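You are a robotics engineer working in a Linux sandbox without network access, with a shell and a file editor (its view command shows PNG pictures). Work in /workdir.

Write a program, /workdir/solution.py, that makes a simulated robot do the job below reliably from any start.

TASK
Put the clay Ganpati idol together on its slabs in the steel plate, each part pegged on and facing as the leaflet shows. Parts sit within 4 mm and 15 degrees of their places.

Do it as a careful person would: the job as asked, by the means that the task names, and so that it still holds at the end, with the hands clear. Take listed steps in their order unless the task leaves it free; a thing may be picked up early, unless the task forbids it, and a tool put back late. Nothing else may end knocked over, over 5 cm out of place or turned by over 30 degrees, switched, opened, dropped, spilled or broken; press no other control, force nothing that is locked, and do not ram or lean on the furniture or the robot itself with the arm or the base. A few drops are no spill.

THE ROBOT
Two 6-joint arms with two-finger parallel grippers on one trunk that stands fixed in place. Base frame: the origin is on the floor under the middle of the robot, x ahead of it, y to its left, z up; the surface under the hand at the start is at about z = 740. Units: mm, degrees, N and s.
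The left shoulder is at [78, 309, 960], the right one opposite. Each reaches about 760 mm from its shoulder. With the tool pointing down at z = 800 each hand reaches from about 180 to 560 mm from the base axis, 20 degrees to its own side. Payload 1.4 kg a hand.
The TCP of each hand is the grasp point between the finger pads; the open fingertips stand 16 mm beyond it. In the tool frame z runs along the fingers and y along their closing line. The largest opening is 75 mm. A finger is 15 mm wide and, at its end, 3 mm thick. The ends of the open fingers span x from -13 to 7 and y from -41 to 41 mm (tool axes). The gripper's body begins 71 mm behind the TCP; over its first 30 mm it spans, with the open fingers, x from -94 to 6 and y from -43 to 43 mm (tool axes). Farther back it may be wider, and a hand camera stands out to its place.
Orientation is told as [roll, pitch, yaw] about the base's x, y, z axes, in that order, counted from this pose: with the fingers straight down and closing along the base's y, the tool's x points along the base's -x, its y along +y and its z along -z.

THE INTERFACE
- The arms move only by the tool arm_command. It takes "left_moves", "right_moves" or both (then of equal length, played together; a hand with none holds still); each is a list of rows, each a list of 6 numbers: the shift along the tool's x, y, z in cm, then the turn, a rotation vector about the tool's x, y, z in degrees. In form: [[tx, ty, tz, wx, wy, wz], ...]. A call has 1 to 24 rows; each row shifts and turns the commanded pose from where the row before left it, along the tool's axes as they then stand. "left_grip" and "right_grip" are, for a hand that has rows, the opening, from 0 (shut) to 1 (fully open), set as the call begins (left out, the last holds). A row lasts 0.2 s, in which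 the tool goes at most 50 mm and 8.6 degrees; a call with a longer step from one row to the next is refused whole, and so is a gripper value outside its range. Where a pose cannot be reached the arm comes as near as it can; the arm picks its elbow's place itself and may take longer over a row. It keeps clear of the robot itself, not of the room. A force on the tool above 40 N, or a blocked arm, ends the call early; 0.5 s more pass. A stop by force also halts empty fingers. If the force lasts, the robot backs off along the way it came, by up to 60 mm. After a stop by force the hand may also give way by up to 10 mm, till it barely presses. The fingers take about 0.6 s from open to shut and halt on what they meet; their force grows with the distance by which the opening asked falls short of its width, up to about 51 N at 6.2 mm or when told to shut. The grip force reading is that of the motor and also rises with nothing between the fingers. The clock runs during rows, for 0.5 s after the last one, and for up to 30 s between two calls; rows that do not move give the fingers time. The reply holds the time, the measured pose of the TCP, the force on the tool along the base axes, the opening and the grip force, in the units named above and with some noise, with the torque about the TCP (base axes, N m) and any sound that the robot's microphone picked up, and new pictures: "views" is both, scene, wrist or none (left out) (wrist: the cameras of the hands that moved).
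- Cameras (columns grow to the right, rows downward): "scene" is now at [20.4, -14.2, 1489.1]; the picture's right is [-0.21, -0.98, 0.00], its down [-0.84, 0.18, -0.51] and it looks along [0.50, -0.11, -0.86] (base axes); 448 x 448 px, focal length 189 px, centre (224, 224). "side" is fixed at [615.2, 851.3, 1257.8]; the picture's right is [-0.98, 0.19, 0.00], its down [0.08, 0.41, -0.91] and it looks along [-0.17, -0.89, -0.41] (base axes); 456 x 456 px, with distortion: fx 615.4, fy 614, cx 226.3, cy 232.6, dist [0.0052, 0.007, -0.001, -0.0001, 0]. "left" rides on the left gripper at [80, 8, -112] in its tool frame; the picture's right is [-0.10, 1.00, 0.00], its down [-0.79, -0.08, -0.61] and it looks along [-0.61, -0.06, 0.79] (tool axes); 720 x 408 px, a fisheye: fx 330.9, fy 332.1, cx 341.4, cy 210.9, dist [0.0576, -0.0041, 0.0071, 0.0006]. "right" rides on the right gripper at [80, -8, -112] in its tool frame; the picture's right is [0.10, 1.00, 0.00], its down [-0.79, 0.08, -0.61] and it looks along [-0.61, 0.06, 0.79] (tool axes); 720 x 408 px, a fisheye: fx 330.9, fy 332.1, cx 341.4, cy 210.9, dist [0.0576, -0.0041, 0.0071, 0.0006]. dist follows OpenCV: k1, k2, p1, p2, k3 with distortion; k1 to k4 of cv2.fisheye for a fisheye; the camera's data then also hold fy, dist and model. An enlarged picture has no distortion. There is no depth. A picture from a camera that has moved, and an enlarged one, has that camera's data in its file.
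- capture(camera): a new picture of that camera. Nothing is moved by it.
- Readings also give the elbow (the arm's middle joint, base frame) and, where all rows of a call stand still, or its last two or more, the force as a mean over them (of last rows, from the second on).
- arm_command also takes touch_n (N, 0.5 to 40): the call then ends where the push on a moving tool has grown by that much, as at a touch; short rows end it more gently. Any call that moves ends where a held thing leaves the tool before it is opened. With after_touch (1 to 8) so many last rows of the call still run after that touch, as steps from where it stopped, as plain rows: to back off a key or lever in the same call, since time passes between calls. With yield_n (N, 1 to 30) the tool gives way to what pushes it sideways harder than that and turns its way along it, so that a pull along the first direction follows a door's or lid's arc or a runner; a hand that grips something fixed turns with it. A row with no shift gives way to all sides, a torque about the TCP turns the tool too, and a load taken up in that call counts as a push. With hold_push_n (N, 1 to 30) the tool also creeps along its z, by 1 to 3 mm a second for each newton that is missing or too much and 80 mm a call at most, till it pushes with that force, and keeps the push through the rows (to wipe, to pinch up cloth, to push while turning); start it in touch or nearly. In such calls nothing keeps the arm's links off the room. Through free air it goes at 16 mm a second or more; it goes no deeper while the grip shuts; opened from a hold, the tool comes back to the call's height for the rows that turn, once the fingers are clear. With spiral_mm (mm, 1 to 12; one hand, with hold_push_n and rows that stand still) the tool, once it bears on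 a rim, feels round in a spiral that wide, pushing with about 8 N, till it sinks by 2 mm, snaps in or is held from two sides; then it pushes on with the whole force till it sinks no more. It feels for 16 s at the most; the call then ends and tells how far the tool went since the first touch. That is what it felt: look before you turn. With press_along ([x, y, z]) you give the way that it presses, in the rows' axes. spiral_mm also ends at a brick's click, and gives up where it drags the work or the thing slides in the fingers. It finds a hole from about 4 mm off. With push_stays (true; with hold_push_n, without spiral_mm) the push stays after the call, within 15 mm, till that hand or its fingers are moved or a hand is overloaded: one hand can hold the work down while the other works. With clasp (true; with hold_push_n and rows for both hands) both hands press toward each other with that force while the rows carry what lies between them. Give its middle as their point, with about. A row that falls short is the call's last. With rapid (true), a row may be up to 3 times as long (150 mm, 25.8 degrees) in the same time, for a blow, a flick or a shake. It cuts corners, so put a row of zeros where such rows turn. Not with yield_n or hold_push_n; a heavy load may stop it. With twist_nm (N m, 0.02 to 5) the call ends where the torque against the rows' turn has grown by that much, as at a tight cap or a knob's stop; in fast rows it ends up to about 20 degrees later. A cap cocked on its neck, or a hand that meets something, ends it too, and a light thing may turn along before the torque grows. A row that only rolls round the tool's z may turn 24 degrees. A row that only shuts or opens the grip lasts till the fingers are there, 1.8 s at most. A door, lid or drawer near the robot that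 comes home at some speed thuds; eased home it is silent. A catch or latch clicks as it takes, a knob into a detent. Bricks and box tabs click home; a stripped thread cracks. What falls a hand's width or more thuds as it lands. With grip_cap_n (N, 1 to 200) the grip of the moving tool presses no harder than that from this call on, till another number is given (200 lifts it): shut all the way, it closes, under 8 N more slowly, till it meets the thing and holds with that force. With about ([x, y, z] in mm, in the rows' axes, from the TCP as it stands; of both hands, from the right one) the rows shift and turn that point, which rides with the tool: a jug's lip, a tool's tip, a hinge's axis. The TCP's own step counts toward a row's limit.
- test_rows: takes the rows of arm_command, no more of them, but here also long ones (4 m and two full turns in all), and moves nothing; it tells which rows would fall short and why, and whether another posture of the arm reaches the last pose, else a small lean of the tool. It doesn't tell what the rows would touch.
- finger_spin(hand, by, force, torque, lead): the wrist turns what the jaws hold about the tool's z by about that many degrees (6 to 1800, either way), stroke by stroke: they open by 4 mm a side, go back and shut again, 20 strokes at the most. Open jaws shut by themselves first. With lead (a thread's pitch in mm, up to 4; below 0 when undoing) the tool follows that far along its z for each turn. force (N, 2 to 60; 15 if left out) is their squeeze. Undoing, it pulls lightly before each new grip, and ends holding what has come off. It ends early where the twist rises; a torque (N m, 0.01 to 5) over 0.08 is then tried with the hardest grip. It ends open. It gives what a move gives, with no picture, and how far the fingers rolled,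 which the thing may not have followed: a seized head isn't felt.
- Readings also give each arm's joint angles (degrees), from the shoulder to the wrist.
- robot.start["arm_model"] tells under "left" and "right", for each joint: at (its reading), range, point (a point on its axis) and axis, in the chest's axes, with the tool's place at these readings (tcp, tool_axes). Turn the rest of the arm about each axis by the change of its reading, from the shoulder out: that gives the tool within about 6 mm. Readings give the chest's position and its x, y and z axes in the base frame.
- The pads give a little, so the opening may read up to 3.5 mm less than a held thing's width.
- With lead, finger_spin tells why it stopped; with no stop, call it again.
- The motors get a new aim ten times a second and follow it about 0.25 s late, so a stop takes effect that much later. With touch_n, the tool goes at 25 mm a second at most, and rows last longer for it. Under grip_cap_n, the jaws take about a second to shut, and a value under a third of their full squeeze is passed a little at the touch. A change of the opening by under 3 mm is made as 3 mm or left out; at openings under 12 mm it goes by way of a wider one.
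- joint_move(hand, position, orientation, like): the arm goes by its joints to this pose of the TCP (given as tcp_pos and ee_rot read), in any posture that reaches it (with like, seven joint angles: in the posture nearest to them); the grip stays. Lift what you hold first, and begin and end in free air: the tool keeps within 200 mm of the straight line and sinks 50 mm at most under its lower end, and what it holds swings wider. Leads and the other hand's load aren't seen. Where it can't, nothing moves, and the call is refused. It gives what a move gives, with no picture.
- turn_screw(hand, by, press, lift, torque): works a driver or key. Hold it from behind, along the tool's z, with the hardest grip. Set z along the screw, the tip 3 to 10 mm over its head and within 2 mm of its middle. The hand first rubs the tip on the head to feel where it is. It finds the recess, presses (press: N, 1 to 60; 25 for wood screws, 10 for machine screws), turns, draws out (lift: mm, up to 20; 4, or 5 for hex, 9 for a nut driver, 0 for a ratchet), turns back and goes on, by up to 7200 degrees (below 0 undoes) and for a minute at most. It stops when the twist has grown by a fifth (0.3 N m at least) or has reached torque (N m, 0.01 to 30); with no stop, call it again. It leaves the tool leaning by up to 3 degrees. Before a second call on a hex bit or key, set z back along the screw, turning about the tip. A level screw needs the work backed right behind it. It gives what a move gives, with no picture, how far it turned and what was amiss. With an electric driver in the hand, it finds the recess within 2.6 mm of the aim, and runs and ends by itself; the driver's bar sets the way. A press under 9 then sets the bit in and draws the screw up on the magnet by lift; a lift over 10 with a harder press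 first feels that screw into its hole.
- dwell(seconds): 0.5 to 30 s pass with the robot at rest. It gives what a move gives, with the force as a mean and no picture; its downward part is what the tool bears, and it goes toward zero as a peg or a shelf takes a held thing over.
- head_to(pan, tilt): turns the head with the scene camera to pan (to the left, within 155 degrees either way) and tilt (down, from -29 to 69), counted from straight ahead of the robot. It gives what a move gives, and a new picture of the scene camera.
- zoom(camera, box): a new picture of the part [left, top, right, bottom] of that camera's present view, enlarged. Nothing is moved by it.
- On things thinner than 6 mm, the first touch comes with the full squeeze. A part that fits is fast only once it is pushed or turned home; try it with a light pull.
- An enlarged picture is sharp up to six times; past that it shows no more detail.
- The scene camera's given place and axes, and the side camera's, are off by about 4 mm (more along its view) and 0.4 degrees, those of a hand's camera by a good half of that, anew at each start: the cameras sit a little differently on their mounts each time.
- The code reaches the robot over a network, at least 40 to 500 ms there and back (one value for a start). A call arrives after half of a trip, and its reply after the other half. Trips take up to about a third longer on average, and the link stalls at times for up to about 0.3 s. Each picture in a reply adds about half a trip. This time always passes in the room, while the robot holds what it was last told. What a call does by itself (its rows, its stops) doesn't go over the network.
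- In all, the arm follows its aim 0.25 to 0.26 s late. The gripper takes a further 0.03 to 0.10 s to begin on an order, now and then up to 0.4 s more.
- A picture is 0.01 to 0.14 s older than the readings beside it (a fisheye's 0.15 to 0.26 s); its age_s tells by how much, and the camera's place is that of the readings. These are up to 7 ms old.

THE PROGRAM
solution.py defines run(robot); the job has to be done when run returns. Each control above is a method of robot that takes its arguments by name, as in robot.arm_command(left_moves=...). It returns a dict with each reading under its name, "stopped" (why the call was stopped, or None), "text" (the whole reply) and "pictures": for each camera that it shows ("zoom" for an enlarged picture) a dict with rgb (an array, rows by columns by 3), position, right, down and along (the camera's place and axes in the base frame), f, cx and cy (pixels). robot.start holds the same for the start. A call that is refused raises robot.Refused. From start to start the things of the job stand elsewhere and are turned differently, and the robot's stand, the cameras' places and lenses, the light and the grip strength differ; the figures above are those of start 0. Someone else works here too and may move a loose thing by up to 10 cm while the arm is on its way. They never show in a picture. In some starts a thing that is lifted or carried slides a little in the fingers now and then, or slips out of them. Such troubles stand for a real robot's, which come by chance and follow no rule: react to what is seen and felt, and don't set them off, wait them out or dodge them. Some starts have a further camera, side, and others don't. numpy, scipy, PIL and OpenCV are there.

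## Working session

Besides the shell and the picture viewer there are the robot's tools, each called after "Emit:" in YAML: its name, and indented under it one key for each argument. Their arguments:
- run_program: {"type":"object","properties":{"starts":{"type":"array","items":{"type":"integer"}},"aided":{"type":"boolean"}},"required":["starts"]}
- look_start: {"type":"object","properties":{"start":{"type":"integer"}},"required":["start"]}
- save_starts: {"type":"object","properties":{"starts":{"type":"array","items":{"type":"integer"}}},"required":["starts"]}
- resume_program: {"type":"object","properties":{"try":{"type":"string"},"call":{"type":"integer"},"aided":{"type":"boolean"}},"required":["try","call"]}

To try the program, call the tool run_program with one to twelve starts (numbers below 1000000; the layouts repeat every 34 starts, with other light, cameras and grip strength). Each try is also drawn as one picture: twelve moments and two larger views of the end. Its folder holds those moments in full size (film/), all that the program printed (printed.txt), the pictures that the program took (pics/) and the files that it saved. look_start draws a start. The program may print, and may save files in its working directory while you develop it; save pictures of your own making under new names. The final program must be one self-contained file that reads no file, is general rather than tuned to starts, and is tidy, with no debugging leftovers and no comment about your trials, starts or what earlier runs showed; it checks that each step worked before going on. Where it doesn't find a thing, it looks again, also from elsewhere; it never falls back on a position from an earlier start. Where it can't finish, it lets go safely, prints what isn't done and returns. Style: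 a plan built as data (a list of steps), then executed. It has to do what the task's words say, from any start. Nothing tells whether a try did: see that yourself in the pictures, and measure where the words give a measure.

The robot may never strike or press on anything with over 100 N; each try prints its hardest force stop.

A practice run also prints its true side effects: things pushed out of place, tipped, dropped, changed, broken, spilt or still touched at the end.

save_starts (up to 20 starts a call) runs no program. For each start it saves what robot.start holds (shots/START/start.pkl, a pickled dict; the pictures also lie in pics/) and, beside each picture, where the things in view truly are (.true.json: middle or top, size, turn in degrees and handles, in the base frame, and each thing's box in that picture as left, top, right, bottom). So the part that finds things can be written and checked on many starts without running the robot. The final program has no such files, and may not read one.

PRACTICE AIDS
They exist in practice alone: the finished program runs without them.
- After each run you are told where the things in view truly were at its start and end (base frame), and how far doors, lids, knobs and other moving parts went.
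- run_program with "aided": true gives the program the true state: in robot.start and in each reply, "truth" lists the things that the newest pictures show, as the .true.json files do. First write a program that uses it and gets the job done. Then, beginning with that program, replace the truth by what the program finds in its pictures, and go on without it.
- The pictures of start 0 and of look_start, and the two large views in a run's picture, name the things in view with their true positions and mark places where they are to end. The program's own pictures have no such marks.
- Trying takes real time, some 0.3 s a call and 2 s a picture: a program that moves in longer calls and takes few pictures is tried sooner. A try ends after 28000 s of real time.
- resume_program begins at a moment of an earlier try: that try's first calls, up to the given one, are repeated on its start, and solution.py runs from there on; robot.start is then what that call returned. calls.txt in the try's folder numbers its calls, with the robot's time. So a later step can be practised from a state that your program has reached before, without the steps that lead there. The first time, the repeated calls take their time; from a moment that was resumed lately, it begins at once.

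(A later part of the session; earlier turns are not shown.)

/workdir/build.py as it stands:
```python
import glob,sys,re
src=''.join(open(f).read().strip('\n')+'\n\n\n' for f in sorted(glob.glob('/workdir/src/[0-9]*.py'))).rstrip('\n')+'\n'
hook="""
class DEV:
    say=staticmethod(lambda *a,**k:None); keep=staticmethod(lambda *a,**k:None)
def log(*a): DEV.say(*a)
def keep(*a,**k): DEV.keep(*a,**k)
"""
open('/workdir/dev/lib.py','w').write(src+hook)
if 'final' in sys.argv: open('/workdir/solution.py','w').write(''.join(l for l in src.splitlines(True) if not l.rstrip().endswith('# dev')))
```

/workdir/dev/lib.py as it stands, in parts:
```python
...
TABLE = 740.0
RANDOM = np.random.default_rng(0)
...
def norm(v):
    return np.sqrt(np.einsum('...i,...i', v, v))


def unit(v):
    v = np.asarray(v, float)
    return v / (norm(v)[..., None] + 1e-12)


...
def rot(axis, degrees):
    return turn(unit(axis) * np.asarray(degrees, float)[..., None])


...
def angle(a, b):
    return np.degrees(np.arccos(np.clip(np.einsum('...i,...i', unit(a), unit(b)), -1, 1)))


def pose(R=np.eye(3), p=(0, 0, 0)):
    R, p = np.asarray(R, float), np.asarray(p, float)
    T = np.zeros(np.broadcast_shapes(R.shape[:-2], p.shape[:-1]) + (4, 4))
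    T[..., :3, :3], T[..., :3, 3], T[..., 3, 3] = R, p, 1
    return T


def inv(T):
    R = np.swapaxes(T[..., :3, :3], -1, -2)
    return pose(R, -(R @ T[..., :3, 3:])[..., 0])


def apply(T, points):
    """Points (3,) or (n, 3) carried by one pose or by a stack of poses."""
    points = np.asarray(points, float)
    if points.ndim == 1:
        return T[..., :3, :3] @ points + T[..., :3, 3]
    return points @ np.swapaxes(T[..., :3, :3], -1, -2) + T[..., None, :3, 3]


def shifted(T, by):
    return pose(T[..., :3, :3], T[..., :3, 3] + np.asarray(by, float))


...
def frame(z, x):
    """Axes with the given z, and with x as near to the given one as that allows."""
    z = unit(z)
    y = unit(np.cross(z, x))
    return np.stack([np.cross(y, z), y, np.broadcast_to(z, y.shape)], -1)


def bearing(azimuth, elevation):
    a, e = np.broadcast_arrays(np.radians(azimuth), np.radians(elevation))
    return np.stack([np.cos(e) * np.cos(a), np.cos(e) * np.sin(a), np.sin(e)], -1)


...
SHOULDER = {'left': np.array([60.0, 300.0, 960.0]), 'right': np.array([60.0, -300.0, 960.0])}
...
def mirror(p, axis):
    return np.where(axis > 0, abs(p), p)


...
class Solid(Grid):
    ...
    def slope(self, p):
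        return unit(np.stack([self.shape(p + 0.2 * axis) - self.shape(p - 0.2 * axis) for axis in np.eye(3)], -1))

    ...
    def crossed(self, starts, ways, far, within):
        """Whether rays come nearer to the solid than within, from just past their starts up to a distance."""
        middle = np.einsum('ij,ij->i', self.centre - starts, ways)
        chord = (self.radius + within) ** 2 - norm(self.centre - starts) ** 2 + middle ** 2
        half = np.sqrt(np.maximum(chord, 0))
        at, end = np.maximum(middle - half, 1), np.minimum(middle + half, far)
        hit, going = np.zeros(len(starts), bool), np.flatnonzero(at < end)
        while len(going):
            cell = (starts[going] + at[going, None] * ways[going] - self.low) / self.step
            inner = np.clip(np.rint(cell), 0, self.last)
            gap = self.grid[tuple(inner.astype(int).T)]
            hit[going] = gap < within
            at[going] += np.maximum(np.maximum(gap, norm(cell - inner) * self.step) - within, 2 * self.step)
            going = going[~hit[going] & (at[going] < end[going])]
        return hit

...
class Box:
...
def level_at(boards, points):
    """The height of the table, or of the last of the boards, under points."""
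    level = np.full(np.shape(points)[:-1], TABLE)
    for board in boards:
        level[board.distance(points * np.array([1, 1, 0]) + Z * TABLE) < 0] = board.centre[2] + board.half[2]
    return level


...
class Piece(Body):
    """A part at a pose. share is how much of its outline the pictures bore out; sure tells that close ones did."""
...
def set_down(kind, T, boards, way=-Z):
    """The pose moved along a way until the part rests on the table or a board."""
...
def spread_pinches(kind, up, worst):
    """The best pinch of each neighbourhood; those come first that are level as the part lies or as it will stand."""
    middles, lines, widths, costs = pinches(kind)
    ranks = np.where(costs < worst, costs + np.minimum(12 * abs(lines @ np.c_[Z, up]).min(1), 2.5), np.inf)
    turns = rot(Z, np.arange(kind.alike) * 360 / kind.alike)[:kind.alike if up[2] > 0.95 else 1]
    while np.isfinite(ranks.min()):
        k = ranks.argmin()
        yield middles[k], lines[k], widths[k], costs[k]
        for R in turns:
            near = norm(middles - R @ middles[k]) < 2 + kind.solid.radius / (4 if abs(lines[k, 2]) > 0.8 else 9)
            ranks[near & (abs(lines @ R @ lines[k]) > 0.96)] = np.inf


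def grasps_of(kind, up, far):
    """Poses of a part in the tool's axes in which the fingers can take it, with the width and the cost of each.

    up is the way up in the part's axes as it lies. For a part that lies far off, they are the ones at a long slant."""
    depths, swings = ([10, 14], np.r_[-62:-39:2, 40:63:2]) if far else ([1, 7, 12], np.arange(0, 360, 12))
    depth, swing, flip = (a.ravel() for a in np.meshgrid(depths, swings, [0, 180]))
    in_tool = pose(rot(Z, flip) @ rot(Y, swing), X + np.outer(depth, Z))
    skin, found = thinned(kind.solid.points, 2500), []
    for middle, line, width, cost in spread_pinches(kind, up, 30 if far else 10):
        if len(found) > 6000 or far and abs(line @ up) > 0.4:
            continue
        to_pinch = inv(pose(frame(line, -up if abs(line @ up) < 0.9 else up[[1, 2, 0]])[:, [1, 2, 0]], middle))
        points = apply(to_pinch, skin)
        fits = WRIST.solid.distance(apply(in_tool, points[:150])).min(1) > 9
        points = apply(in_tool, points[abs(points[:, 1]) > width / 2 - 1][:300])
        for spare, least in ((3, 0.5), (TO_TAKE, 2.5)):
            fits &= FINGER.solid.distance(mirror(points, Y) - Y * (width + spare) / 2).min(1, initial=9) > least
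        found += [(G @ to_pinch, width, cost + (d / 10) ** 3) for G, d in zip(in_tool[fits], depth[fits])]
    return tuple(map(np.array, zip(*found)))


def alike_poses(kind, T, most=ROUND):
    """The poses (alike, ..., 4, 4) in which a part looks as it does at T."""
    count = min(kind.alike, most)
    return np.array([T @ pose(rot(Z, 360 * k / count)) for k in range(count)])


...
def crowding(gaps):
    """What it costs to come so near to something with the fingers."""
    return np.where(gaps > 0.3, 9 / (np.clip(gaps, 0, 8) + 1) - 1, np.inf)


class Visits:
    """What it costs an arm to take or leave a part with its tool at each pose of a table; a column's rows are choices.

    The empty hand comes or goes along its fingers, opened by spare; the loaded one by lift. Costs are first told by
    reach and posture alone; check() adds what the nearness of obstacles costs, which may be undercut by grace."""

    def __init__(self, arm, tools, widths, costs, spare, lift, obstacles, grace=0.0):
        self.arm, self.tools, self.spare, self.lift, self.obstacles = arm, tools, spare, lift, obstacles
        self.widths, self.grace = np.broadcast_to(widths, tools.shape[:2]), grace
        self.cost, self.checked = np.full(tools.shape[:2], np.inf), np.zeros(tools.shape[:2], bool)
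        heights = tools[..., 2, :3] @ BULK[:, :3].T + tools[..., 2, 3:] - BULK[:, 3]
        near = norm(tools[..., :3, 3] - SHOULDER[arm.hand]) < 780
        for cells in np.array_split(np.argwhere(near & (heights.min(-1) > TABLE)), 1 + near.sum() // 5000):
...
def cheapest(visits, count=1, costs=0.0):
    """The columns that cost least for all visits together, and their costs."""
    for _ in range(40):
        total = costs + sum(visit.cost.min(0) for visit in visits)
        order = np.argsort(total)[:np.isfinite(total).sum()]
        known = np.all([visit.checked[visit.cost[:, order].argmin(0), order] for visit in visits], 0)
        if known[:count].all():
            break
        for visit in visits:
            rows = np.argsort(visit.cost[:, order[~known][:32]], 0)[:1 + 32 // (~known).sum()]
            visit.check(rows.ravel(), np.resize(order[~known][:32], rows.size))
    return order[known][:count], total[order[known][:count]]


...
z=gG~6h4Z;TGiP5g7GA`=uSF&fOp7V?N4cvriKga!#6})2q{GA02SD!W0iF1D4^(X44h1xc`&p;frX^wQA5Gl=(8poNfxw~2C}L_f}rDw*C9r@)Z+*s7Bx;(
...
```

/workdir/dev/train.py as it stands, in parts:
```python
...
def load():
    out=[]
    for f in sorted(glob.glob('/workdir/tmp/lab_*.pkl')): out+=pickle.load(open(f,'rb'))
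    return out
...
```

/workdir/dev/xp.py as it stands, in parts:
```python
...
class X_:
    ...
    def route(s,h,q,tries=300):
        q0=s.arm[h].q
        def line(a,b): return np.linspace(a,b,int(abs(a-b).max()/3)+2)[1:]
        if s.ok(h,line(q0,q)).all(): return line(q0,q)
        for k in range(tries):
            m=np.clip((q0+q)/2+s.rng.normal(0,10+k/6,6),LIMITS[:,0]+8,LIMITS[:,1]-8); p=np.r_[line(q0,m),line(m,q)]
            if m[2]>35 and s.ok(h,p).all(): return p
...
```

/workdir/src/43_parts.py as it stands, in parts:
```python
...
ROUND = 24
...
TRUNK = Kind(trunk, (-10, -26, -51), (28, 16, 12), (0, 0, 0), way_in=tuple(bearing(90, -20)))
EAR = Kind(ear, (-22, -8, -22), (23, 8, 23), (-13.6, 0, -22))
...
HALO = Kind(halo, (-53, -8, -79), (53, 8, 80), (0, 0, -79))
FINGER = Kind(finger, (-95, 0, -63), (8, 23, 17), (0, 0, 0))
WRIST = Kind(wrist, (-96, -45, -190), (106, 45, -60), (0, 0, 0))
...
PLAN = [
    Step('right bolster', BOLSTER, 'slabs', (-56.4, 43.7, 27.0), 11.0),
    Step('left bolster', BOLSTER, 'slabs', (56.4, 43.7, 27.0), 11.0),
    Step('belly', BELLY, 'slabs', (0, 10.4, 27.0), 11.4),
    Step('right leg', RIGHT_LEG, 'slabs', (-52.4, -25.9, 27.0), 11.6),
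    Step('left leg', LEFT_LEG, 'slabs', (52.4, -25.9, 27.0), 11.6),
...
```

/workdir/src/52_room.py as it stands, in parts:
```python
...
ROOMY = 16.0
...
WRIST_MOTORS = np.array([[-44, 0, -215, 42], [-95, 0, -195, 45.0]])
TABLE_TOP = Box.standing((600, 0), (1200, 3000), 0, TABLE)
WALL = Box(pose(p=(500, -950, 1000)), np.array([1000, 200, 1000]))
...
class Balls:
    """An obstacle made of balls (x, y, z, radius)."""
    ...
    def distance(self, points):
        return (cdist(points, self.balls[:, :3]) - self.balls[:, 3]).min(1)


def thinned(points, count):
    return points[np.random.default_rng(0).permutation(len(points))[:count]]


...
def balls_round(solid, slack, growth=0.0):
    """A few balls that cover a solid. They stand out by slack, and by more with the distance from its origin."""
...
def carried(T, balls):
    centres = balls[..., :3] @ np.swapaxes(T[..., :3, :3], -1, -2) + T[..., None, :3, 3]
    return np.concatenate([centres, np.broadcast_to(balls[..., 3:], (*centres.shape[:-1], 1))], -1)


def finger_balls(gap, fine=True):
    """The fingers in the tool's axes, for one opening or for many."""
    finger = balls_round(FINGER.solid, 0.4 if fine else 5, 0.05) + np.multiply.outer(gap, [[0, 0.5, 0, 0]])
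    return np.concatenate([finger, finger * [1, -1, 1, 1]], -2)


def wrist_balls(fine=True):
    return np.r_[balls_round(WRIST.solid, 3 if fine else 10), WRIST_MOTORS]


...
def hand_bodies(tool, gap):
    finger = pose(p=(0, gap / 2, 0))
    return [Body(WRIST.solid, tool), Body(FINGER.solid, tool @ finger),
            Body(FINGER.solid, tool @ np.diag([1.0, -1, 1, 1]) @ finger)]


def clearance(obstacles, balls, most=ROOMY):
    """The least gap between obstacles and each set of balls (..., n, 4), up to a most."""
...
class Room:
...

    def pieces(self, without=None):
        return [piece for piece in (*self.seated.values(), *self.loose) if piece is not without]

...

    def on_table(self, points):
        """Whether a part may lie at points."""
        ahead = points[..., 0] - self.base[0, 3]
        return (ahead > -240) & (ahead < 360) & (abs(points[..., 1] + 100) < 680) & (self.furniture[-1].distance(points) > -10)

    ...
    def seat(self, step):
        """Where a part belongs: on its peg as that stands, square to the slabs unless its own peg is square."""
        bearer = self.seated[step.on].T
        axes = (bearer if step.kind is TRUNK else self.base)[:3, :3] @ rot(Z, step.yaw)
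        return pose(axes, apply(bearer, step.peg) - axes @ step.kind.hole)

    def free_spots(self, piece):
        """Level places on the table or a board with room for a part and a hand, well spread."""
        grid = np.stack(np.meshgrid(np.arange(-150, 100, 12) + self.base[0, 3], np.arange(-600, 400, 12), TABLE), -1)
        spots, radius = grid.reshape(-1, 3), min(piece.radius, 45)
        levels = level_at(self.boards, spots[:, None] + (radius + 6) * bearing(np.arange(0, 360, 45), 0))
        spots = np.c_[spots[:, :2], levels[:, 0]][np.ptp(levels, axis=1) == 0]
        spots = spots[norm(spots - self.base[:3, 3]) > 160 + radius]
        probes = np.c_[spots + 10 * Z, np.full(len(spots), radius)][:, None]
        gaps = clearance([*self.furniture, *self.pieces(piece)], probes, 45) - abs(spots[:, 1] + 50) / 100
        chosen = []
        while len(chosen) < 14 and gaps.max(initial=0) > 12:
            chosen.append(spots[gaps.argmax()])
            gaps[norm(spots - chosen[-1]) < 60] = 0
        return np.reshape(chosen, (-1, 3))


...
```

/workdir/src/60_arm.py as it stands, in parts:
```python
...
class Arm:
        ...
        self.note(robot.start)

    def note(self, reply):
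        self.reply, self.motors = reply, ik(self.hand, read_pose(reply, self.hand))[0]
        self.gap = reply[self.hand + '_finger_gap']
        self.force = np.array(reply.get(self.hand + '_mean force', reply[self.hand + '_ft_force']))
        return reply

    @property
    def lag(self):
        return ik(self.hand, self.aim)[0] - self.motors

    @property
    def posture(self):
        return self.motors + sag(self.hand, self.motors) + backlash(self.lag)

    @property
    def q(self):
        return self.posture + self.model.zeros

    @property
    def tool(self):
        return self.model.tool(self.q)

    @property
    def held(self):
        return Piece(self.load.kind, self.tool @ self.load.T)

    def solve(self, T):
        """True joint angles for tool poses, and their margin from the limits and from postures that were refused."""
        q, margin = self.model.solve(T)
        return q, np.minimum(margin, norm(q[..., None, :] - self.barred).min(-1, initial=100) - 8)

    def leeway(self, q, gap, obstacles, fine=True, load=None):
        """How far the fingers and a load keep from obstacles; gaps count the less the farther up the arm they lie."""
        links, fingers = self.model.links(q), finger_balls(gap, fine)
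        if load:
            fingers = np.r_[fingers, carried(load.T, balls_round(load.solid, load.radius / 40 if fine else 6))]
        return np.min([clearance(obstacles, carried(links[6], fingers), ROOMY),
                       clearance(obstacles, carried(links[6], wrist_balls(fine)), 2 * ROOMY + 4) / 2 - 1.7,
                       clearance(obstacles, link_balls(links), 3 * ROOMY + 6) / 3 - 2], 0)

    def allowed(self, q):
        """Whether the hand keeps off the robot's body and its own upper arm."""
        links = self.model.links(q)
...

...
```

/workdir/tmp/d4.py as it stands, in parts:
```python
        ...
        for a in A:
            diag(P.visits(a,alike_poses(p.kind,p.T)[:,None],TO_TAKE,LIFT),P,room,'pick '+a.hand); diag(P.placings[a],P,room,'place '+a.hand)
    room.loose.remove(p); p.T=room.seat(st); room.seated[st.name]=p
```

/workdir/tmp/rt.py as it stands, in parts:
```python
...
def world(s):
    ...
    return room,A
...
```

```bash
cd /workdir; cat > src/54_grasps.py <<'E'

# ======================================================================== ways to hold a part

STAND_OFF = 50.0
TO_TAKE, TO_LEAVE = 12.0, 7.0
FINGER_CORNERS = np.array([[7, 2, 16, 0], [-4, 2, 16, 0], [7, 22, -55, 0], [-47, 13, -29, 0], [-90, 20, -55, 0.0]])
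WRIST_CORES = np.array([[-80, 30, -74, 14], [-80, -30, -74, 14], [-8, 30, -74, 14], [-8, -30, -74, 14], [88, 0, -122, 16],
                        *WRIST_MOTORS])


@functools.cache
def pinches(kind):
    """Pairs of spots on a part's skin that flat pads can squeeze, with the line of each squeeze and its cost."""
    solid = kind.solid
    starts, lines = np.split(thinned(np.c_[solid.points, solid.normals], 5000), 2, 1)
    depths = np.arange(2, 62, 0.4)
    ends = starts - lines * depths[np.array([solid.distance(starts - d * lines) > 0 for d in depths]).argmax(0), None]
    skews = angle(solid.slope(ends), -lines)
    across = bearing(*np.meshgrid(np.arange(0, 180, 6), np.arange(-75, 76, 15))).reshape(-1, 3)
    extremes = np.array([[starts[(starts @ line).argmax()], starts[(starts @ line).argmin()]] for line in across])
    spots = np.r_[np.stack([starts, ends], 1), extremes]
    lines = np.r_[unit(lines - solid.slope(ends)), across]
    skews = np.r_[skews, 1.5 * angle(extremes[:, 0] - extremes[:, 1], across)]
    middles, widths = spots.mean(1), np.einsum('ij,ij->i', spots[:, 0] - spots[:, 1], lines)
    ring = 2.2 * bearing(np.arange(0, 360, 45), 0) @ np.swapaxes(frame(lines, [1, 0.3, 0.2]), 1, 2)
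    sharp = solid.distance(spots[:, :, None] + ring[:, None]).max(2)
    weight = solid.low + np.argwhere(solid.grid < 0).mean(0) * solid.step
    lever = abs(np.einsum('ij,ij->i', kind.hole - middles, np.cross(lines, kind.way_in)))
    costs = ((skews / 12) ** 2 + (norm(np.cross(weight - middles, lines)) / (6 + solid.radius / 3)) ** 2
             + (lever / 14) ** 2 + 2 * np.minimum(sharp.max(1), 1) ** 2 + 5 * (widths < 6.5) * (kind is not EAR))
    good = (skews < 26) & (widths > 4) & (widths < 62) & (sharp.min(1) < 0.8)
    return spots[good], lines[good], widths[good], costs[good]


def spread_pinches(kind, up, worst):
    """The best pinch of each neighbourhood; those come first that are level as the part lies or as it will stand."""
    spots, lines, widths, costs = pinches(kind)
    turns, middles = rot(Z, np.arange(kind.alike) * 360 / kind.alike), spots.mean(1)
    ranks = np.where(costs < worst, costs + np.minimum(12 * abs(lines @ np.c_[Z, up]).min(1), 2.5), np.inf)
    while np.isfinite(ranks.min()):
        k = ranks.argmin()
        yield spots[k], lines[k], widths[k], costs[k]
        for R in turns:
            near = norm(middles - R @ middles[k]) < 2 + kind.solid.radius / (4 if abs(lines[k, 2]) > 0.8 or kind is HALO else 8)
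            ranks[near & (abs(lines @ R @ lines[k]) > 0.96)] = np.inf


def grasps_of(kind, up, far):
    """Poses of a part in the tool's axes in which the fingers can take it, with the width and the cost of each.

    up is the way up in the part's axes as it lies. For a part that lies far off, they are the ones at a long slant."""
    depths, swings = ([10, 13.5], np.r_[-62:-39:2, 40:63:2]) if far else ([1, 7, 11, 13.5], np.arange(0, 360, 12))
    depth, swing, flip = (a.ravel() for a in np.meshgrid(depths, swings, [0, 180]))
    in_tool = pose(rot(Z, flip) @ rot(Y, swing), X + np.outer(depth, Z))
    skin, found = thinned(kind.solid.points, 2500), []
    for spots, line, width, cost in spread_pinches(kind, up, 30 if far else 10):
        if far and abs(line @ up) > 0.4:
            continue
        to_pinch = inv(pose(frame(line, -up if abs(line @ up) < 0.9 else up[[1, 2, 0]])[:, [1, 2, 0]], spots.mean(0)))
        points, (x, _, z) = apply(to_pinch, skin), apply(in_tool @ to_pinch, spots).T
        fits = ((x < 5.5) & (z < 14.5) & (z - x < 18)).all(0)
        fits &= WRIST.solid.distance(apply(in_tool, points[:150])).min(1) > 9
        points = apply(in_tool, points[abs(points[:, 1]) > width / 2 - 1][:300])
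        for spare, least in ((3, 0.5), (TO_TAKE, 2.5)):
            fits &= FINGER.solid.distance(mirror(points, Y) - Y * (width + spare) / 2).min(1, initial=9) > least
        found += [(G @ to_pinch, width, cost + (d / 10) ** 4) for G, d in zip(in_tool[fits], z.max(0)[fits])]
    return found


def alike_poses(kind, T, most=ROUND):
    """The poses (alike, ..., 4, 4) in which a part looks as it does at T."""
    count = min(kind.alike, most)
    return np.array([T @ pose(rot(Z, 360 * k / count)) for k in range(count)])


def backed(tools, distance):
    return tools @ pose(p=-np.multiply.outer(distance, Z))


def crowding(gaps):
    """What it costs to come so near to something with the fingers."""
    return np.where(gaps > 0.3, 9 / (np.clip(gaps, 0, 8) + 1) - 1, np.inf)


class Visits:
    """What it costs an arm to take or leave a part with its tool at each pose of a table; a column's rows are choices.

    The empty hand comes or goes along its fingers, opened by spare; the loaded one by lift. Costs are first told by
    reach and posture alone; check() adds what the nearness of obstacles costs, which may be undercut by grace."""

    def __init__(self, arm, tools, widths, costs, spare, lift, obstacles, grace=0.0):
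        self.arm, self.tools, self.spare, self.lift, self.obstacles = arm, tools, spare, lift, obstacles
        self.widths, self.grace = np.broadcast_to(widths, tools.shape[:2]), grace
        self.cost, self.checked = np.full(tools.shape[:2], np.inf), np.zeros(tools.shape[:2], bool)
        near = (norm(tools[..., :3, 3] - SHOULDER[arm.hand]) < 780) & (tools[..., 2, 3] - 100 * tools[..., 2, 2] > TABLE)
        for cells in np.array_split(np.argwhere(near), 1 + near.sum() // 4000):
            T = tools[tuple(cells.T)]
            margin = arm.solve(np.array([T, shifted(T, lift), backed(T, STAND_OFF)]))[1].min(0)
            cells, T, margin = (a[margin > 2.5 - grace] for a in (cells, T, margin))
            corners = FINGER_CORNERS + np.multiply.outer(self.widths[tuple(cells.T)] + spare, [[0, 0.5, 0, 0]])
            clear = np.min([clearance(obstacles, carried(T, balls), 1)
                            for balls in (corners, corners * [1, -1, 1, 1], WRIST_CORES)], 0) > 0.9 - grace
            posture = 6 / np.maximum(margin, 1) + (angle(T[:, :3, 2], -Z) / 60) ** 2 + 3 * T[:, 2, 1] ** 2
            self.cost[tuple(cells.T)] = np.where(clear, posture, np.inf)
        self.cost += costs

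    def check(self, rows, columns):
        new = ~self.checked[rows, columns] & np.isfinite(self.cost[rows, columns])
        self.checked[rows, columns] = True
        rows, columns = rows[new], columns[new]
        for spare, back, lift in ((1, 0, 0), (0, 0, 0), (1, 18, 0), (0, 0, 0.4), (1, STAND_OFF, 0), (0, 0, 1)):
            q = self.arm.solve(shifted(backed(self.tools[rows, columns], back), lift * self.lift))[0]
            gaps = self.arm.leeway(q, self.widths[rows, columns] + spare * self.spare, self.obstacles)
            self.cost[rows, columns] += np.where(self.arm.allowed(q), crowding(gaps + self.grace) / 4, np.inf)
            clear = np.isfinite(self.cost[rows, columns])
            rows, columns = rows[clear], columns[clear]

    def best(self, column):
        return self.tools[self.cost[:, column].argmin(), column]


def cheapest(visits, count=1, costs=0.0):
    """The columns that cost least for all visits together, and their costs."""
    for _ in range(40):
        total = costs + sum(visit.cost.min(0) for visit in visits)
        order = np.argsort(total)[:np.isfinite(total).sum()]
        known = np.all([visit.checked[visit.cost[:, order].argmin(0), order] for visit in visits], 0)
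        if known[:count].all():
            break
        for visit in visits:
            rows = np.argsort(visit.cost[:, order[~known][:32]], 0)[:1 + 32 // (~known).sum()]
            visit.check(rows.ravel(), np.resize(order[~known][:32], rows.size))
    return order[known][:count], total[order[known][:count]]
E
cat > src/62_routes.py <<'E'

# ======================================================================== how a part gets to its place

LIFT = 45 * Z
EASY = 7.0


@dataclass
class Route:
    """What to do with a part held in one of some grasps: 'seat' it, 'rest' it or 'pass' it on, with the tool at a pose.

    To pass it, the other hand takes it in the grasp given by onward, at a width."""
    cost: float
    grasp: int
    action: str
    tool: np.ndarray
    onward: np.ndarray = None
    width: float = 0.0


class Planner:
    """Weighs the ways to bring a piece to the seat of a step: at once, by way of the table, or from hand to hand.

    With keep_off, the piece is only to be put aside, clear of those bodies."""

    def __init__(self, arms, room, step, piece, keep_off=None):
        self.arms, self.room, self.piece, self.kind, self.keep_off = arms, room, piece, step.kind, keep_off
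        self.lying, self.obstacles, self.detour, self.finals = piece.T, room.obstacles(piece), 2.0, {}
        grasps = grasps_of(step.kind, piece.T[2, :3], False)
        if min(norm((piece.centre - shoulder)[:2]) for shoulder in SHOULDER.values()) > 570:
            grasps += grasps_of(step.kind, piece.T[2, :3], True)
        self.grasps, self.widths, self.costs = map(np.array, zip(*grasps))
        self.seats = alike_poses(step.kind, room.seat(step))[:, None]
        self.way_out = -(step.length + 25) * room.seat(step)[:3, :3] @ step.kind.way_in
        self.placings = {arm: self.visits(arm, self.seats, TO_LEAVE, self.way_out, self.obstacles) for arm in arms}

    def visits(self, arm, poses, spare, lift, obstacles):
        return Visits(arm, poses @ inv(self.grasps), self.widths, 0, spare, lift, obstacles)

    def picks(self, arm, obstacles):
        return self.visits(arm, alike_poses(self.kind, self.piece.T)[:, None], TO_TAKE, LIFT, obstacles)

    def final_grasps(self, arm):
        if arm not in self.finals:
            self.finals[arm] = cheapest([self.placings[arm]], 100, self.costs)
        return self.finals[arm]

    def first_grasp(self):
        """The arm that is to take the piece where it lies, the piece's pose in its tool and the width there, or None."""
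        picks = {arm: self.picks(arm, self.obstacles) for arm in self.arms}
        options = [(cost, arm, grasp) for arm in self.arms if self.keep_off is None
                   for grasp, cost in zip(*cheapest([picks[arm], self.placings[arm]], 1, self.costs))]
        log('direct', [(round(cost, 1), arm.hand) for cost, arm, _ in options])  # dev
        if min((cost for cost, _, _ in options), default=np.inf) > EASY + self.detour:
            for arm in self.arms:
                chosen, costs = cheapest([picks[arm]], 120, self.costs)
                routes = self.detours(arm, self.grasps[chosen], self.widths[chosen], costs) if len(chosen) else []
                options += [(route.cost, arm, chosen[route.grasp]) for route in routes]
                log('detours', arm.hand, len(chosen), [(round(route.cost, 1), route.action) for route in routes])  # dev
        if options:
            _, arm, grasp = min(options, key=lambda option: option[0])
            return arm, inv(picks[arm].best(grasp)) @ self.piece.T, self.widths[grasp]
        return None

    def hindrance(self):
        """The loose part that keeps the hands from this piece, and the bodies of the arm that would take it; or None."""
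        near = [other for other in self.room.loose if 0 < norm(other.centre - self.piece.centre) < 280]
        for arm in self.arms:
            picks = self.picks(arm, self.room.obstacles(self.piece, *near))
            options = []
            for grasp, cost in zip(*cheapest([picks], 20, self.costs)):
                q = arm.solve(backed(picks.best(grasp), np.array([0, 18, STAND_OFF])))[0]
                blocking = [other for other in near if arm.leeway(q, self.widths[grasp] + TO_TAKE, [other]).min() < 1]
                if blocking:
                    options.append((cost + 10 * len(blocking), blocking[0], arm.obstacles(picks.best(grasp))))
            if options:
                return min(options, key=lambda option: option[0])[1:]
        return None

    def onward(self, arm):
        """The best route for the piece as the arm holds it."""
        G, width = arm.load.T[None], np.array([arm.gap + 1.5])
        placing = Visits(arm, self.seats @ inv(G), width, 0, TO_LEAVE, self.way_out, self.obstacles, 1.5)
        routes = [Route(cost, 0, 'seat', placing.best(0)) for cost in cheapest([placing])[1] if self.keep_off is None]
        if not routes or routes[0].cost > EASY + self.detour:
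            routes += self.detours(arm, G, width, np.zeros(1), 1.5)
        log('onward', [(round(route.cost, 1), route.action) for route in routes])  # dev
        return min(routes, key=lambda route: route.cost, default=None)

    def detours(self, arm, grasps, widths, costs, grace=0.0):
        routes = list(self.by_table(arm, grasps, widths, costs, grace))
        return routes + list(self.by_hand(arm, grasps, widths, costs, grace) if self.keep_off is None else [])

    def rests(self):
        """Poses in which the piece can be left at the free spots: upright, as it lay, or the halo on a face."""
        solid, boards, yaws = self.kind.solid, self.room.boards, rot(Z, np.arange(0, 360, 30))
        axes = [] if self.kind in (TRUNK, HALO) else list(yaws[:max(12 // self.kind.alike, 1)])
        if self.kind is HALO:
            axes += [*(yaws @ rot(X, 90)), *(yaws @ rot(X, -90))]
        elif self.lying[2, 2] < 0.75 or self.kind is TRUNK:
            axes += list(yaws @ self.lying[:3, :3])
        rests = np.reshape([set_down(self.kind, pose(R, spot - R @ solid.centre), boards)
                            for spot in self.room.free_spots(self.piece, self.keep_off or []) for R in axes], (-1, 4, 4))
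        balls = carried(rests, balls_round(solid, 6))
        standing = [*self.room.furniture, self.room.rim, *self.room.pieces(self.piece), *(self.keep_off or [])]
        return rests[(clearance(standing, balls) > 8) & (np.ptp(level_at(boards, balls[..., :3]), axis=1) == 0)]

    def by_table(self, arm, grasps, widths, costs, grace):
        """Routes to a rest from which an arm can seat the piece, and at a high cost one to any rest."""
        def visits(arm, grasps, widths, costs, turns):
            tools = turns[:, None] @ inv(grasps)[:, None]
            return Visits(arm, tools.reshape(-1, len(rests), 4, 4), np.tile(widths, len(turns))[:, None],
                          np.tile(costs, len(turns))[:, None], TO_TAKE, LIFT, self.obstacles, grace)

        rests = self.rests()
        if len(rests):
            upright, turns = rests[:, 2, 2] > 0.99, alike_poses(self.kind, rests, 12)
            leave = visits(arm, grasps, widths, costs, np.where(upright[:, None, None], turns, rests))
            base = self.detour + 6.0 * (upright & (self.kind is EAR))
            options = [cheapest([leave], 1, base + 30 + abs(rests[:, 1, 3]) / 50)]
            for taker in self.arms:
                chosen, onward = (a[:240 // (2 + len(turns))] for a in self.final_grasps(taker))
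                if len(chosen):
                    options.append(cheapest([leave, visits(taker, self.grasps[chosen], self.widths[chosen], onward, turns)],
                                            1, base))
            for columns, totals in options:
                for k, cost in zip(columns, totals):
                    yield Route(cost, leave.cost[:, k].argmin() % len(grasps), 'rest', leave.best(k))

    def by_hand(self, giver, grasps, widths, costs, grace):
        chosen, onward = self.final_grasps(giver.other)
        others, other_widths = self.grasps[chosen], self.widths[chosen]
        total = self.detour + 2 + costs[:, None] + onward
        total[angle(grasps[:, None, 2, :3], others[:, 2, :3]) < 70] = np.inf
        taker = np.concatenate([carried(inv(others), balls) for balls in
                                (finger_balls(other_widths), finger_balls(other_widths + TO_TAKE), wrist_balls(False))], 1)
        for row, G, width in zip(total, grasps, widths):
            apart = np.flatnonzero(np.isfinite(row))
            gaps = clearance(hand_bodies(inv(G), width) + hand_bodies(inv(G), width + TO_TAKE)[1:], taker[apart], 10)
            row[apart] += crowding(gaps - 2 + grace)
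        for _ in range(12):
            if not np.isfinite(total).any():
                break
            i, j = np.unravel_index(total.argmin(), total.shape)
            for cost, tool in self.meetings(giver, grasps[i], others[j]):
                yield Route(total[i, j] + cost, i, 'pass', tool, others[j], other_widths[j])
                return
            total[np.outer(angle(grasps[:, 2, :3], grasps[i, 2, :3]) < 20, angle(others[:, 2, :3], others[j, 2, :3]) < 20)] = np.inf

    def meetings(self, giver, grasp, other):
        """Poses of the giver's tool at which the other hand can take the piece, with their costs; the best first."""
        places = RANDOM.uniform((self.room.base[0, 3] - 140, -200, 850), (520, 220, 960), (5000, 3))
        poses = pose(Rotation.random(len(places), RANDOM).as_matrix(), places)
        tools = {giver: poses @ inv(grasp), giver.other: poses @ inv(other)}
        margin = np.min([arm.solve(backed(T, back))[1] for arm, T in tools.items() for back in (0, STAND_OFF)], 0)
        costs = 12 / np.maximum(margin, 1) + (norm((places - self.room.base[:3, 3])[:, :2]) < 170) + (places[:, 2] - 850) / 200
        for k in np.argsort(costs + 100 * (margin < 6))[:min((margin >= 6).sum(), 25)]:
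            postures = {arm: arm.solve(backed(T[k], np.array([0, STAND_OFF])))[0] for arm, T in tools.items()}
            if all(arm.allowed(q).all() and arm.leeway(q, 50, self.obstacles + arm.other.obstacles(tools[arm.other][k])[:1],
                                                       False).min() > 8 for arm, q in postures.items()):
                yield costs[k], tools[giver][k]
E
python - <<'E'
def sub(f,a,b):
    s=open(f).read(); assert s.count(a)==1,(f,a,s.count(a)); open(f,'w').write(s.replace(a,b))
f='src/52_room.py'
s=open(f).read(); a=s.index('    def pieces(self'); b=s.index('    def on_table')
s=s[:a]+'''    @property
    def rim(self):
        """The steel plate's rim."""
        return Balls(carried(self.base, np.c_[141 * bearing(np.arange(0, 360, 4), 0) + 7 * Z, np.full(90, 10)]))

    def pieces(self, *without):
        return [piece for piece in (*self.seated.values(), *self.loose) if piece not in without]

    def obstacles(self, *without):
        """The ground counts as a little lower than it is, since a fingertip may touch it."""
        ground = [Box(shifted(box.T, -1.5 * Z), box.half) for box in (TABLE_TOP, *self.boards)]
        return [WALL, self.rim, *ground, *self.furniture,
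                *(piece if piece.sure or piece.radius > 35 else Balls(np.array([[*piece.centre, piece.radius + 2]]))
                  for piece in self.pieces(*without))]

'''+s[b:]
s=s.replace('''        bearer = self.seated[step.on].T
''','''        bearer = self.seated[step.on].T if step.on in self.seated else self.seat(STEPS[step.on])
''').replace("def free_spots(self, piece):","def free_spots(self, piece, keep_off):").replace("clearance([*self.furniture, *self.pieces(piece)], probes, 45)","clearance([*self.furniture, *self.pieces(piece), *keep_off], probes, 45)")
open(f,'w').write(s)
open('src/43_parts.py','a').write('\nSTEPS = {step.name: step for step in PLAN}\n')
sub('src/60_arm.py','2 * ROOMY + 4) / 2 - 1.7','2 * ROOMY + 5) / 2 - 2.2')
E
sed -i '/^]$/{n;/^$/d}' src/43_parts.py; python build.py; cat > tmp/rt2.py <<'E'
from rt import *
import resource
def do(A,room,st,p,keep=None,depth=0):
    L=[]; DEV.say=lambda *a:L.append(a); P=Planner(A,room,st,p,keep); f=P.first_grasp(); o=''
    if f is None:
        h=P.hindrance()
        if h is None or depth>1: return 'FAIL'
        o='[%s:%s]'%(h[0].kind.shape.__name__[:5],do(A,room,[s for s in PLAN if s.kind is h[0].kind][0],h[0],h[1],depth+1))
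        return o if 'FAIL' in o else o+do(A,room,st,p,keep,depth+1)
    arm,G,w=f; b=min([(c,'' if a[0]=='direct' else x[0]) for a in L for c,x in a[-1]]); o='%s%.0f%s'%(arm.hand[0].upper(),*b)
    if b[0]>30 or keep is not None:
        arm.load=Piece(p.kind,G); arm.gap=w-1.5; r=P.onward(arm); arm.load=None; arm.gap=75
        if r.action=='rest':
            p.T=r.tool@G
            if keep is None: o+='>'+(do(A,room,st,p,None,depth+1) if depth<2 else 'FAIL')
    return o
for s in map(int,sys.argv[1:]):
    room,A=world(s); out=[]; t=time.process_time()
    for st in PLAN:
        c=[p for p in room.loose if p.kind is st.kind]; p=min(c,key=lambda p:norm(p.centre-room.seat(st)[:3,3]))
        out.append(st.kind.shape.__name__[:4]+':'+do(A,room,st,p))
        room.loose.remove(p); p.T=room.seat(st); room.seated[st.name]=p
    print(s,'%.0fs %dMB'%(time.process_time()-t,resource.getrusage(0).ru_maxrss/1024),*out,flush=True)
E
(python tmp/rt2.py 0 1 3 4 5 6 & python tmp/rt2.py 7 10 14 15 17 19; wait)
```

```text
7 40s 241MB bols:R3 bols:R3 bell:R1 righ:R8 left:R7 ches:R1 bles:L9 open:R6 head:R2 trun:L15r ear:R2 ear:L14p crow:R6 mous:L38r>R37r>R37r>FAIL moda:R6 halo:FAIL
0 47s 238MB bols:L8r bols:R3 bell:R1 righ:L8 left:R8 ches:R1 bles:L10r open:R6 head:L11r trun:L14p ear:R2 ear:L15p crow:R8 mous:L37r>L37r>L37r>FAIL moda:R5 halo:FAIL
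10 40s 241MB bols:R5 bols:R3 bell:R1 righ:R9 left:R8 ches:R1 bles:R9 open:R5 head:R3 trun:L16p ear:R7 ear:L14p crow:R6 mous:L37r>R37r>R37r>FAIL moda:R8 halo:R3
1 41s 240MB bols:L9r bols:R4 bell:R1 righ:R13 left:R7 ches:R2 bles:R7 open:R6 head:L3 trun:FAIL ear:R13p ear:L15p crow:[halo:FAIL] mous:L37r>L37r>L37r>FAIL moda:R5 halo:FAIL
3 39s 244MB bols:R4 bols:L14r bell:R1 righ:R8 left:R9 ches:R2 bles:R7 open:R6 head:FAIL trun:R12 ear:R4 ear:R15r crow:FAIL mous:L37r>R37r>R37r>FAIL moda:R5 halo:FAIL
14 48s 253MB bols:R4 bols:R9 bell:R1 righ:L8 left:R7 ches:R2 bles:L9r open:R4 head:L6r trun:L11r ear:R2 ear:L14p crow:R6 mous:L37r>L37r>L37r>FAIL moda:R5 halo:R4
4 37s 247MB bols:R6 bols:R3 bell:R1 righ:L14r left:R7 ches:R1 bles:R6 open:R6 head:R2 trun:L20p ear:L6 ear:R4 crow:R4 mous:L37r>R37r>R37r>FAIL moda:R5 halo:R4
15 39s 253MB bols:L5 bols:R3 bell:L1 righ:L12 left:R7 ches:R2 bles:L10 open:R6 head:FAIL trun:L16r ear:FAIL ear:R4 crow:R5 mous:L37r>L37r>L37r>FAIL moda:R6 halo:FAIL
5 36s 247MB bols:L4 bols:R3 bell:R1 righ:L8 left:R8 ches:R1 bles:L6 open:R5 head:R3 trun:L15r ear:L12p ear:R2 crow:R4 mous:L37r>R37r>R37r>FAIL moda:R5 halo:R13
17 40s 253MB bols:L9r bols:R3 bell:R1 righ:L8 left:R7 ches:R2 bles:L9 open:R6 head:L6r trun:FAIL ear:L11r ear:R12r crow:R5 mous:L37r>R37r>R37r>FAIL moda:R5 halo:FAIL
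6 48s 247MB bols:L9r bols:R3 bell:R1 righ:L17r left:R7 ches:R2 bles:R7 open:R4 head:L5r trun:R17p ear:R5 ear:L14p crow:R4 mous:L37r>R37r>R37r>FAIL moda:R5 halo:FAIL
19 40s 253MB bols:R7 bols:R3 bell:R1 righ:L16r left:R8 ches:R2 bles:L9 open:R5 head:L2 trun:L22p ear:R4 ear:L15p crow:R6 mous:L37r>R37r>R37r>FAIL moda:R5 halo:FAIL
```

```bash
cd /workdir; sed -i 's/P.visits(a,alike_poses(p.kind,p.T)\[:,None\],TO_TAKE,LIFT)/P.picks(a,P.obstacles)/' tmp/d4.py; python tmp/d4.py 0 13 15; cat > tmp/d1.py <<'E'
from rt import *
np.set_printoptions(precision=1,suppress=True,linewidth=200)
for n in sys.argv[1:]:
  for sp,l,w,c in list(spread_pinches(K[n],Z,10))[:40]:
    if abs(l[1])<.75 or n=='mouse' and .2<abs(l[2])<.6: print(n,sp[0],sp[1],l*10,'%.1f %.1f'%(w,c))
E
python tmp/d1.py mouse halo
```

```text
mouse [298.4 223.3 761.5] tilt 0 yaw -162 1701
   pick left ik 18 ok 8 {'f:Box': 5, 'other': 5}
      g1.6 p0.4 c1.7 tcp [-0.8  0.6  7.3] y [ 0. -1. -0.] z [ 0.4  0.  -0.9] w18
      g3.5 p0.1 c0.3 tcp [ 3.6  0.6 11.2] y [ 0. -1. -0.] z [-0.  0. -1.] w18
   place left ik 2 ok 0 {'w:trunk*': 2}
   pick right ik 5 ok 0 {'other': 3, 'f:Box': 2}
   place right ik 12 ok 0 {'f:open_arm*': 11, 'w:blessing_arm*': 1}
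halo [ 583.2 -559.9  831.3] tilt 1 yaw -90 3825
   pick left ik 0 ok 0 {}
   place left ik 100 ok 88 {'w:Balls': 6, 'w:ear*': 2, 'other': 1, 'w:bolster*': 2, 'w:slabs*': 1}
      g0.7 p1.9 c0.2 tcp [-6.2  0.3 28. ] y [0. 1. 0.] z [ 0.9  0.  -0.3] w10
      g0.5 p2.1 c0.6 tcp [-0.5  0.3 26.1] y [0. 1. 0.] z [ 0.9  0.  -0.3] w10
   pick right ik 391 ok 374 {'f:Box': 9, 'w:Box': 5, 'w:Balls': 3}
      g0.5 p1.4 c0.0 tcp [-1.3  0.3 24.7] y [-0. -1. -0.] z [ 0.7  0.  -0.7] w10
      g0.5 p1.7 c0.0 tcp [-1.3  0.3 24.5] y [-0. -1. -0.] z [ 0.9  0.  -0.5] w10
   place right ik 314 ok 288 {'w:ear*': 4, 'f:bolster*': 22}
      g0.7 p0.8 c0.2 tcp [ 3.9  0.3 30.7] y [0. 1. 0.] z [-0.4  0.  -0.9] w10
      g0.5 p0.9 c0.3 tcp [ 1.5  0.3 25. ] y [0. 1. 0.] z [-0.6  0.  -0.8] w10
mouse [4.6 0.8 8.3] [ 4.6  0.6 -9.7] [ 0.   0.1 10. ] 18.0 0.2
mouse [-5.   0.8 -9.4] [-2.3  0.7  8. ] [-2.  -0.  -9.8] 17.6 0.9
mouse [ 4.   9.1 -6.6] [ 4.5 -8.4  0.1] [-0.1  9.6 -2.8] 18.7 1.3
mouse [4.6 9.  2.3] [ 4.6 -8.4 -5. ] [0.  9.5 3. ] 18.7 1.3
mouse [ 7.  -5.9 -9.2] [5.5 3.9 7.7] [ 0.1 -4.5 -9. ] 19.5 1.6
mouse [ 2.2  7.5 -9.1] [ 3.9 -4.   7.2] [-0.3  5.6 -8.3] 20.0 1.6
mouse [-5.5  5.1  7.3] [-11.6  -3.3  -0.2] [4.6 6.8 5.8] 12.8 2.0
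mouse [-11.7  -1.7  -1.3] [-5.1  3.9  8.1] [-4.4 -4.5 -7.7] 12.8 2.0
mouse [-5.  -5.5  4.1] [-6.9  7.2 -0.3] [ 1.9 -9.5  2.6] 13.5 2.0
mouse [-11.6   3.2  -1.3] [-5.1 -2.6  8. ] [-4.4  4.8 -7.6] 12.7 2.0
mouse [-5.   6.9  4.2] [-7.  -5.8 -0.4] [2.  9.4 2.7] 13.5 2.0
mouse [-11.7   0.8  -2. ] [-4.   0.6  8.8] [-4.9  0.2 -8.7] 13.1 2.4
mouse [-2.   2.7  7.4] [-4.7 -2.6 -9.1] [2.5 3.1 9.2] 17.5 2.5
mouse [-11.1   5.2   0.5] [-5.7 -4.9  6.1] [-3.3  8.2 -4.7] 12.7 3.0
mouse [-8.6  0.8  9. ] [-2.7  0.5 -9.7] [-1.5  0.1  9.9] 19.4 3.0
mouse [-2.  -1.6  7.3] [-4.6  4.6 -8.9] [ 2.9 -4.   8.7] 17.4 3.7
mouse [8.8 6.9 4.9] [ 4.7 -7.5 -7.7] [1.  8.3 5.5] 19.3 3.9
mouse [18.6  0.8 -0.6] [-8.7  0.3 -6.7] [9.3 0.4 3.7] 27.6 4.0
mouse [-1.9 -5.1 -8.9] [3.7 6.9 5.6] [-1.2 -6.7 -7.3] 19.3 4.3
mouse [11.2  8.5  0.6] [  8.2 -10.   -7.8] [3.  9.2 2.6] 20.0 5.0
mouse [-0.9  7.6 -7.9] [ 9.9 -6.2  3.5] [-2.7  8.2 -5. ] 20.0 5.3
mouse [-1.4 -4.5  5.3] [ 0.8  8.5 -7.5] [ 0.3 -8.1  5.8] 18.0 5.4
mouse [13.7  5.2 -8.6] [-6.7 -5.7 11.3] [ 4.7  5.3 -7.1] 29.4 5.7
mouse [-2.   6.8  4.2] [ 0.3 -7.7 -5.6] [0.4 9.  4.3] 17.2 5.8
mouse [11.8 -9.4 -7.8] [7.1 9.6 0.2] [ 0.5 -9.5 -3. ] 20.8 6.0
mouse [12.5  5.1  4.9] [ 3.9 -6.3 -9.1] [2.3 5.9 7.7] 19.6 6.1
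mouse [12.5  5.1 -9.2] [ 7.8 -1.2  7.9] [ 0.4  2.9 -9.5] 18.4 6.6
mouse [12.4  0.8 -9.5] [12.4  0.8  6.9] [-2.2 -0.1 -9.8] 16.0 6.8
mouse [-7.9  3.1  8.8] [-1.5 -4.2 -9.6] [-1.   2.9  9.5] 20.3 7.0
halo [-18.5  -3.  -23.3] [ 18.6  -1.6 -23.5] [-10.   -0.2   0. ] 37.2 0.7
halo [ 24.   -0.4 -59.7] [-24.   -0.4 -59.2] [10.  0.  0.] 48.0 3.6
```

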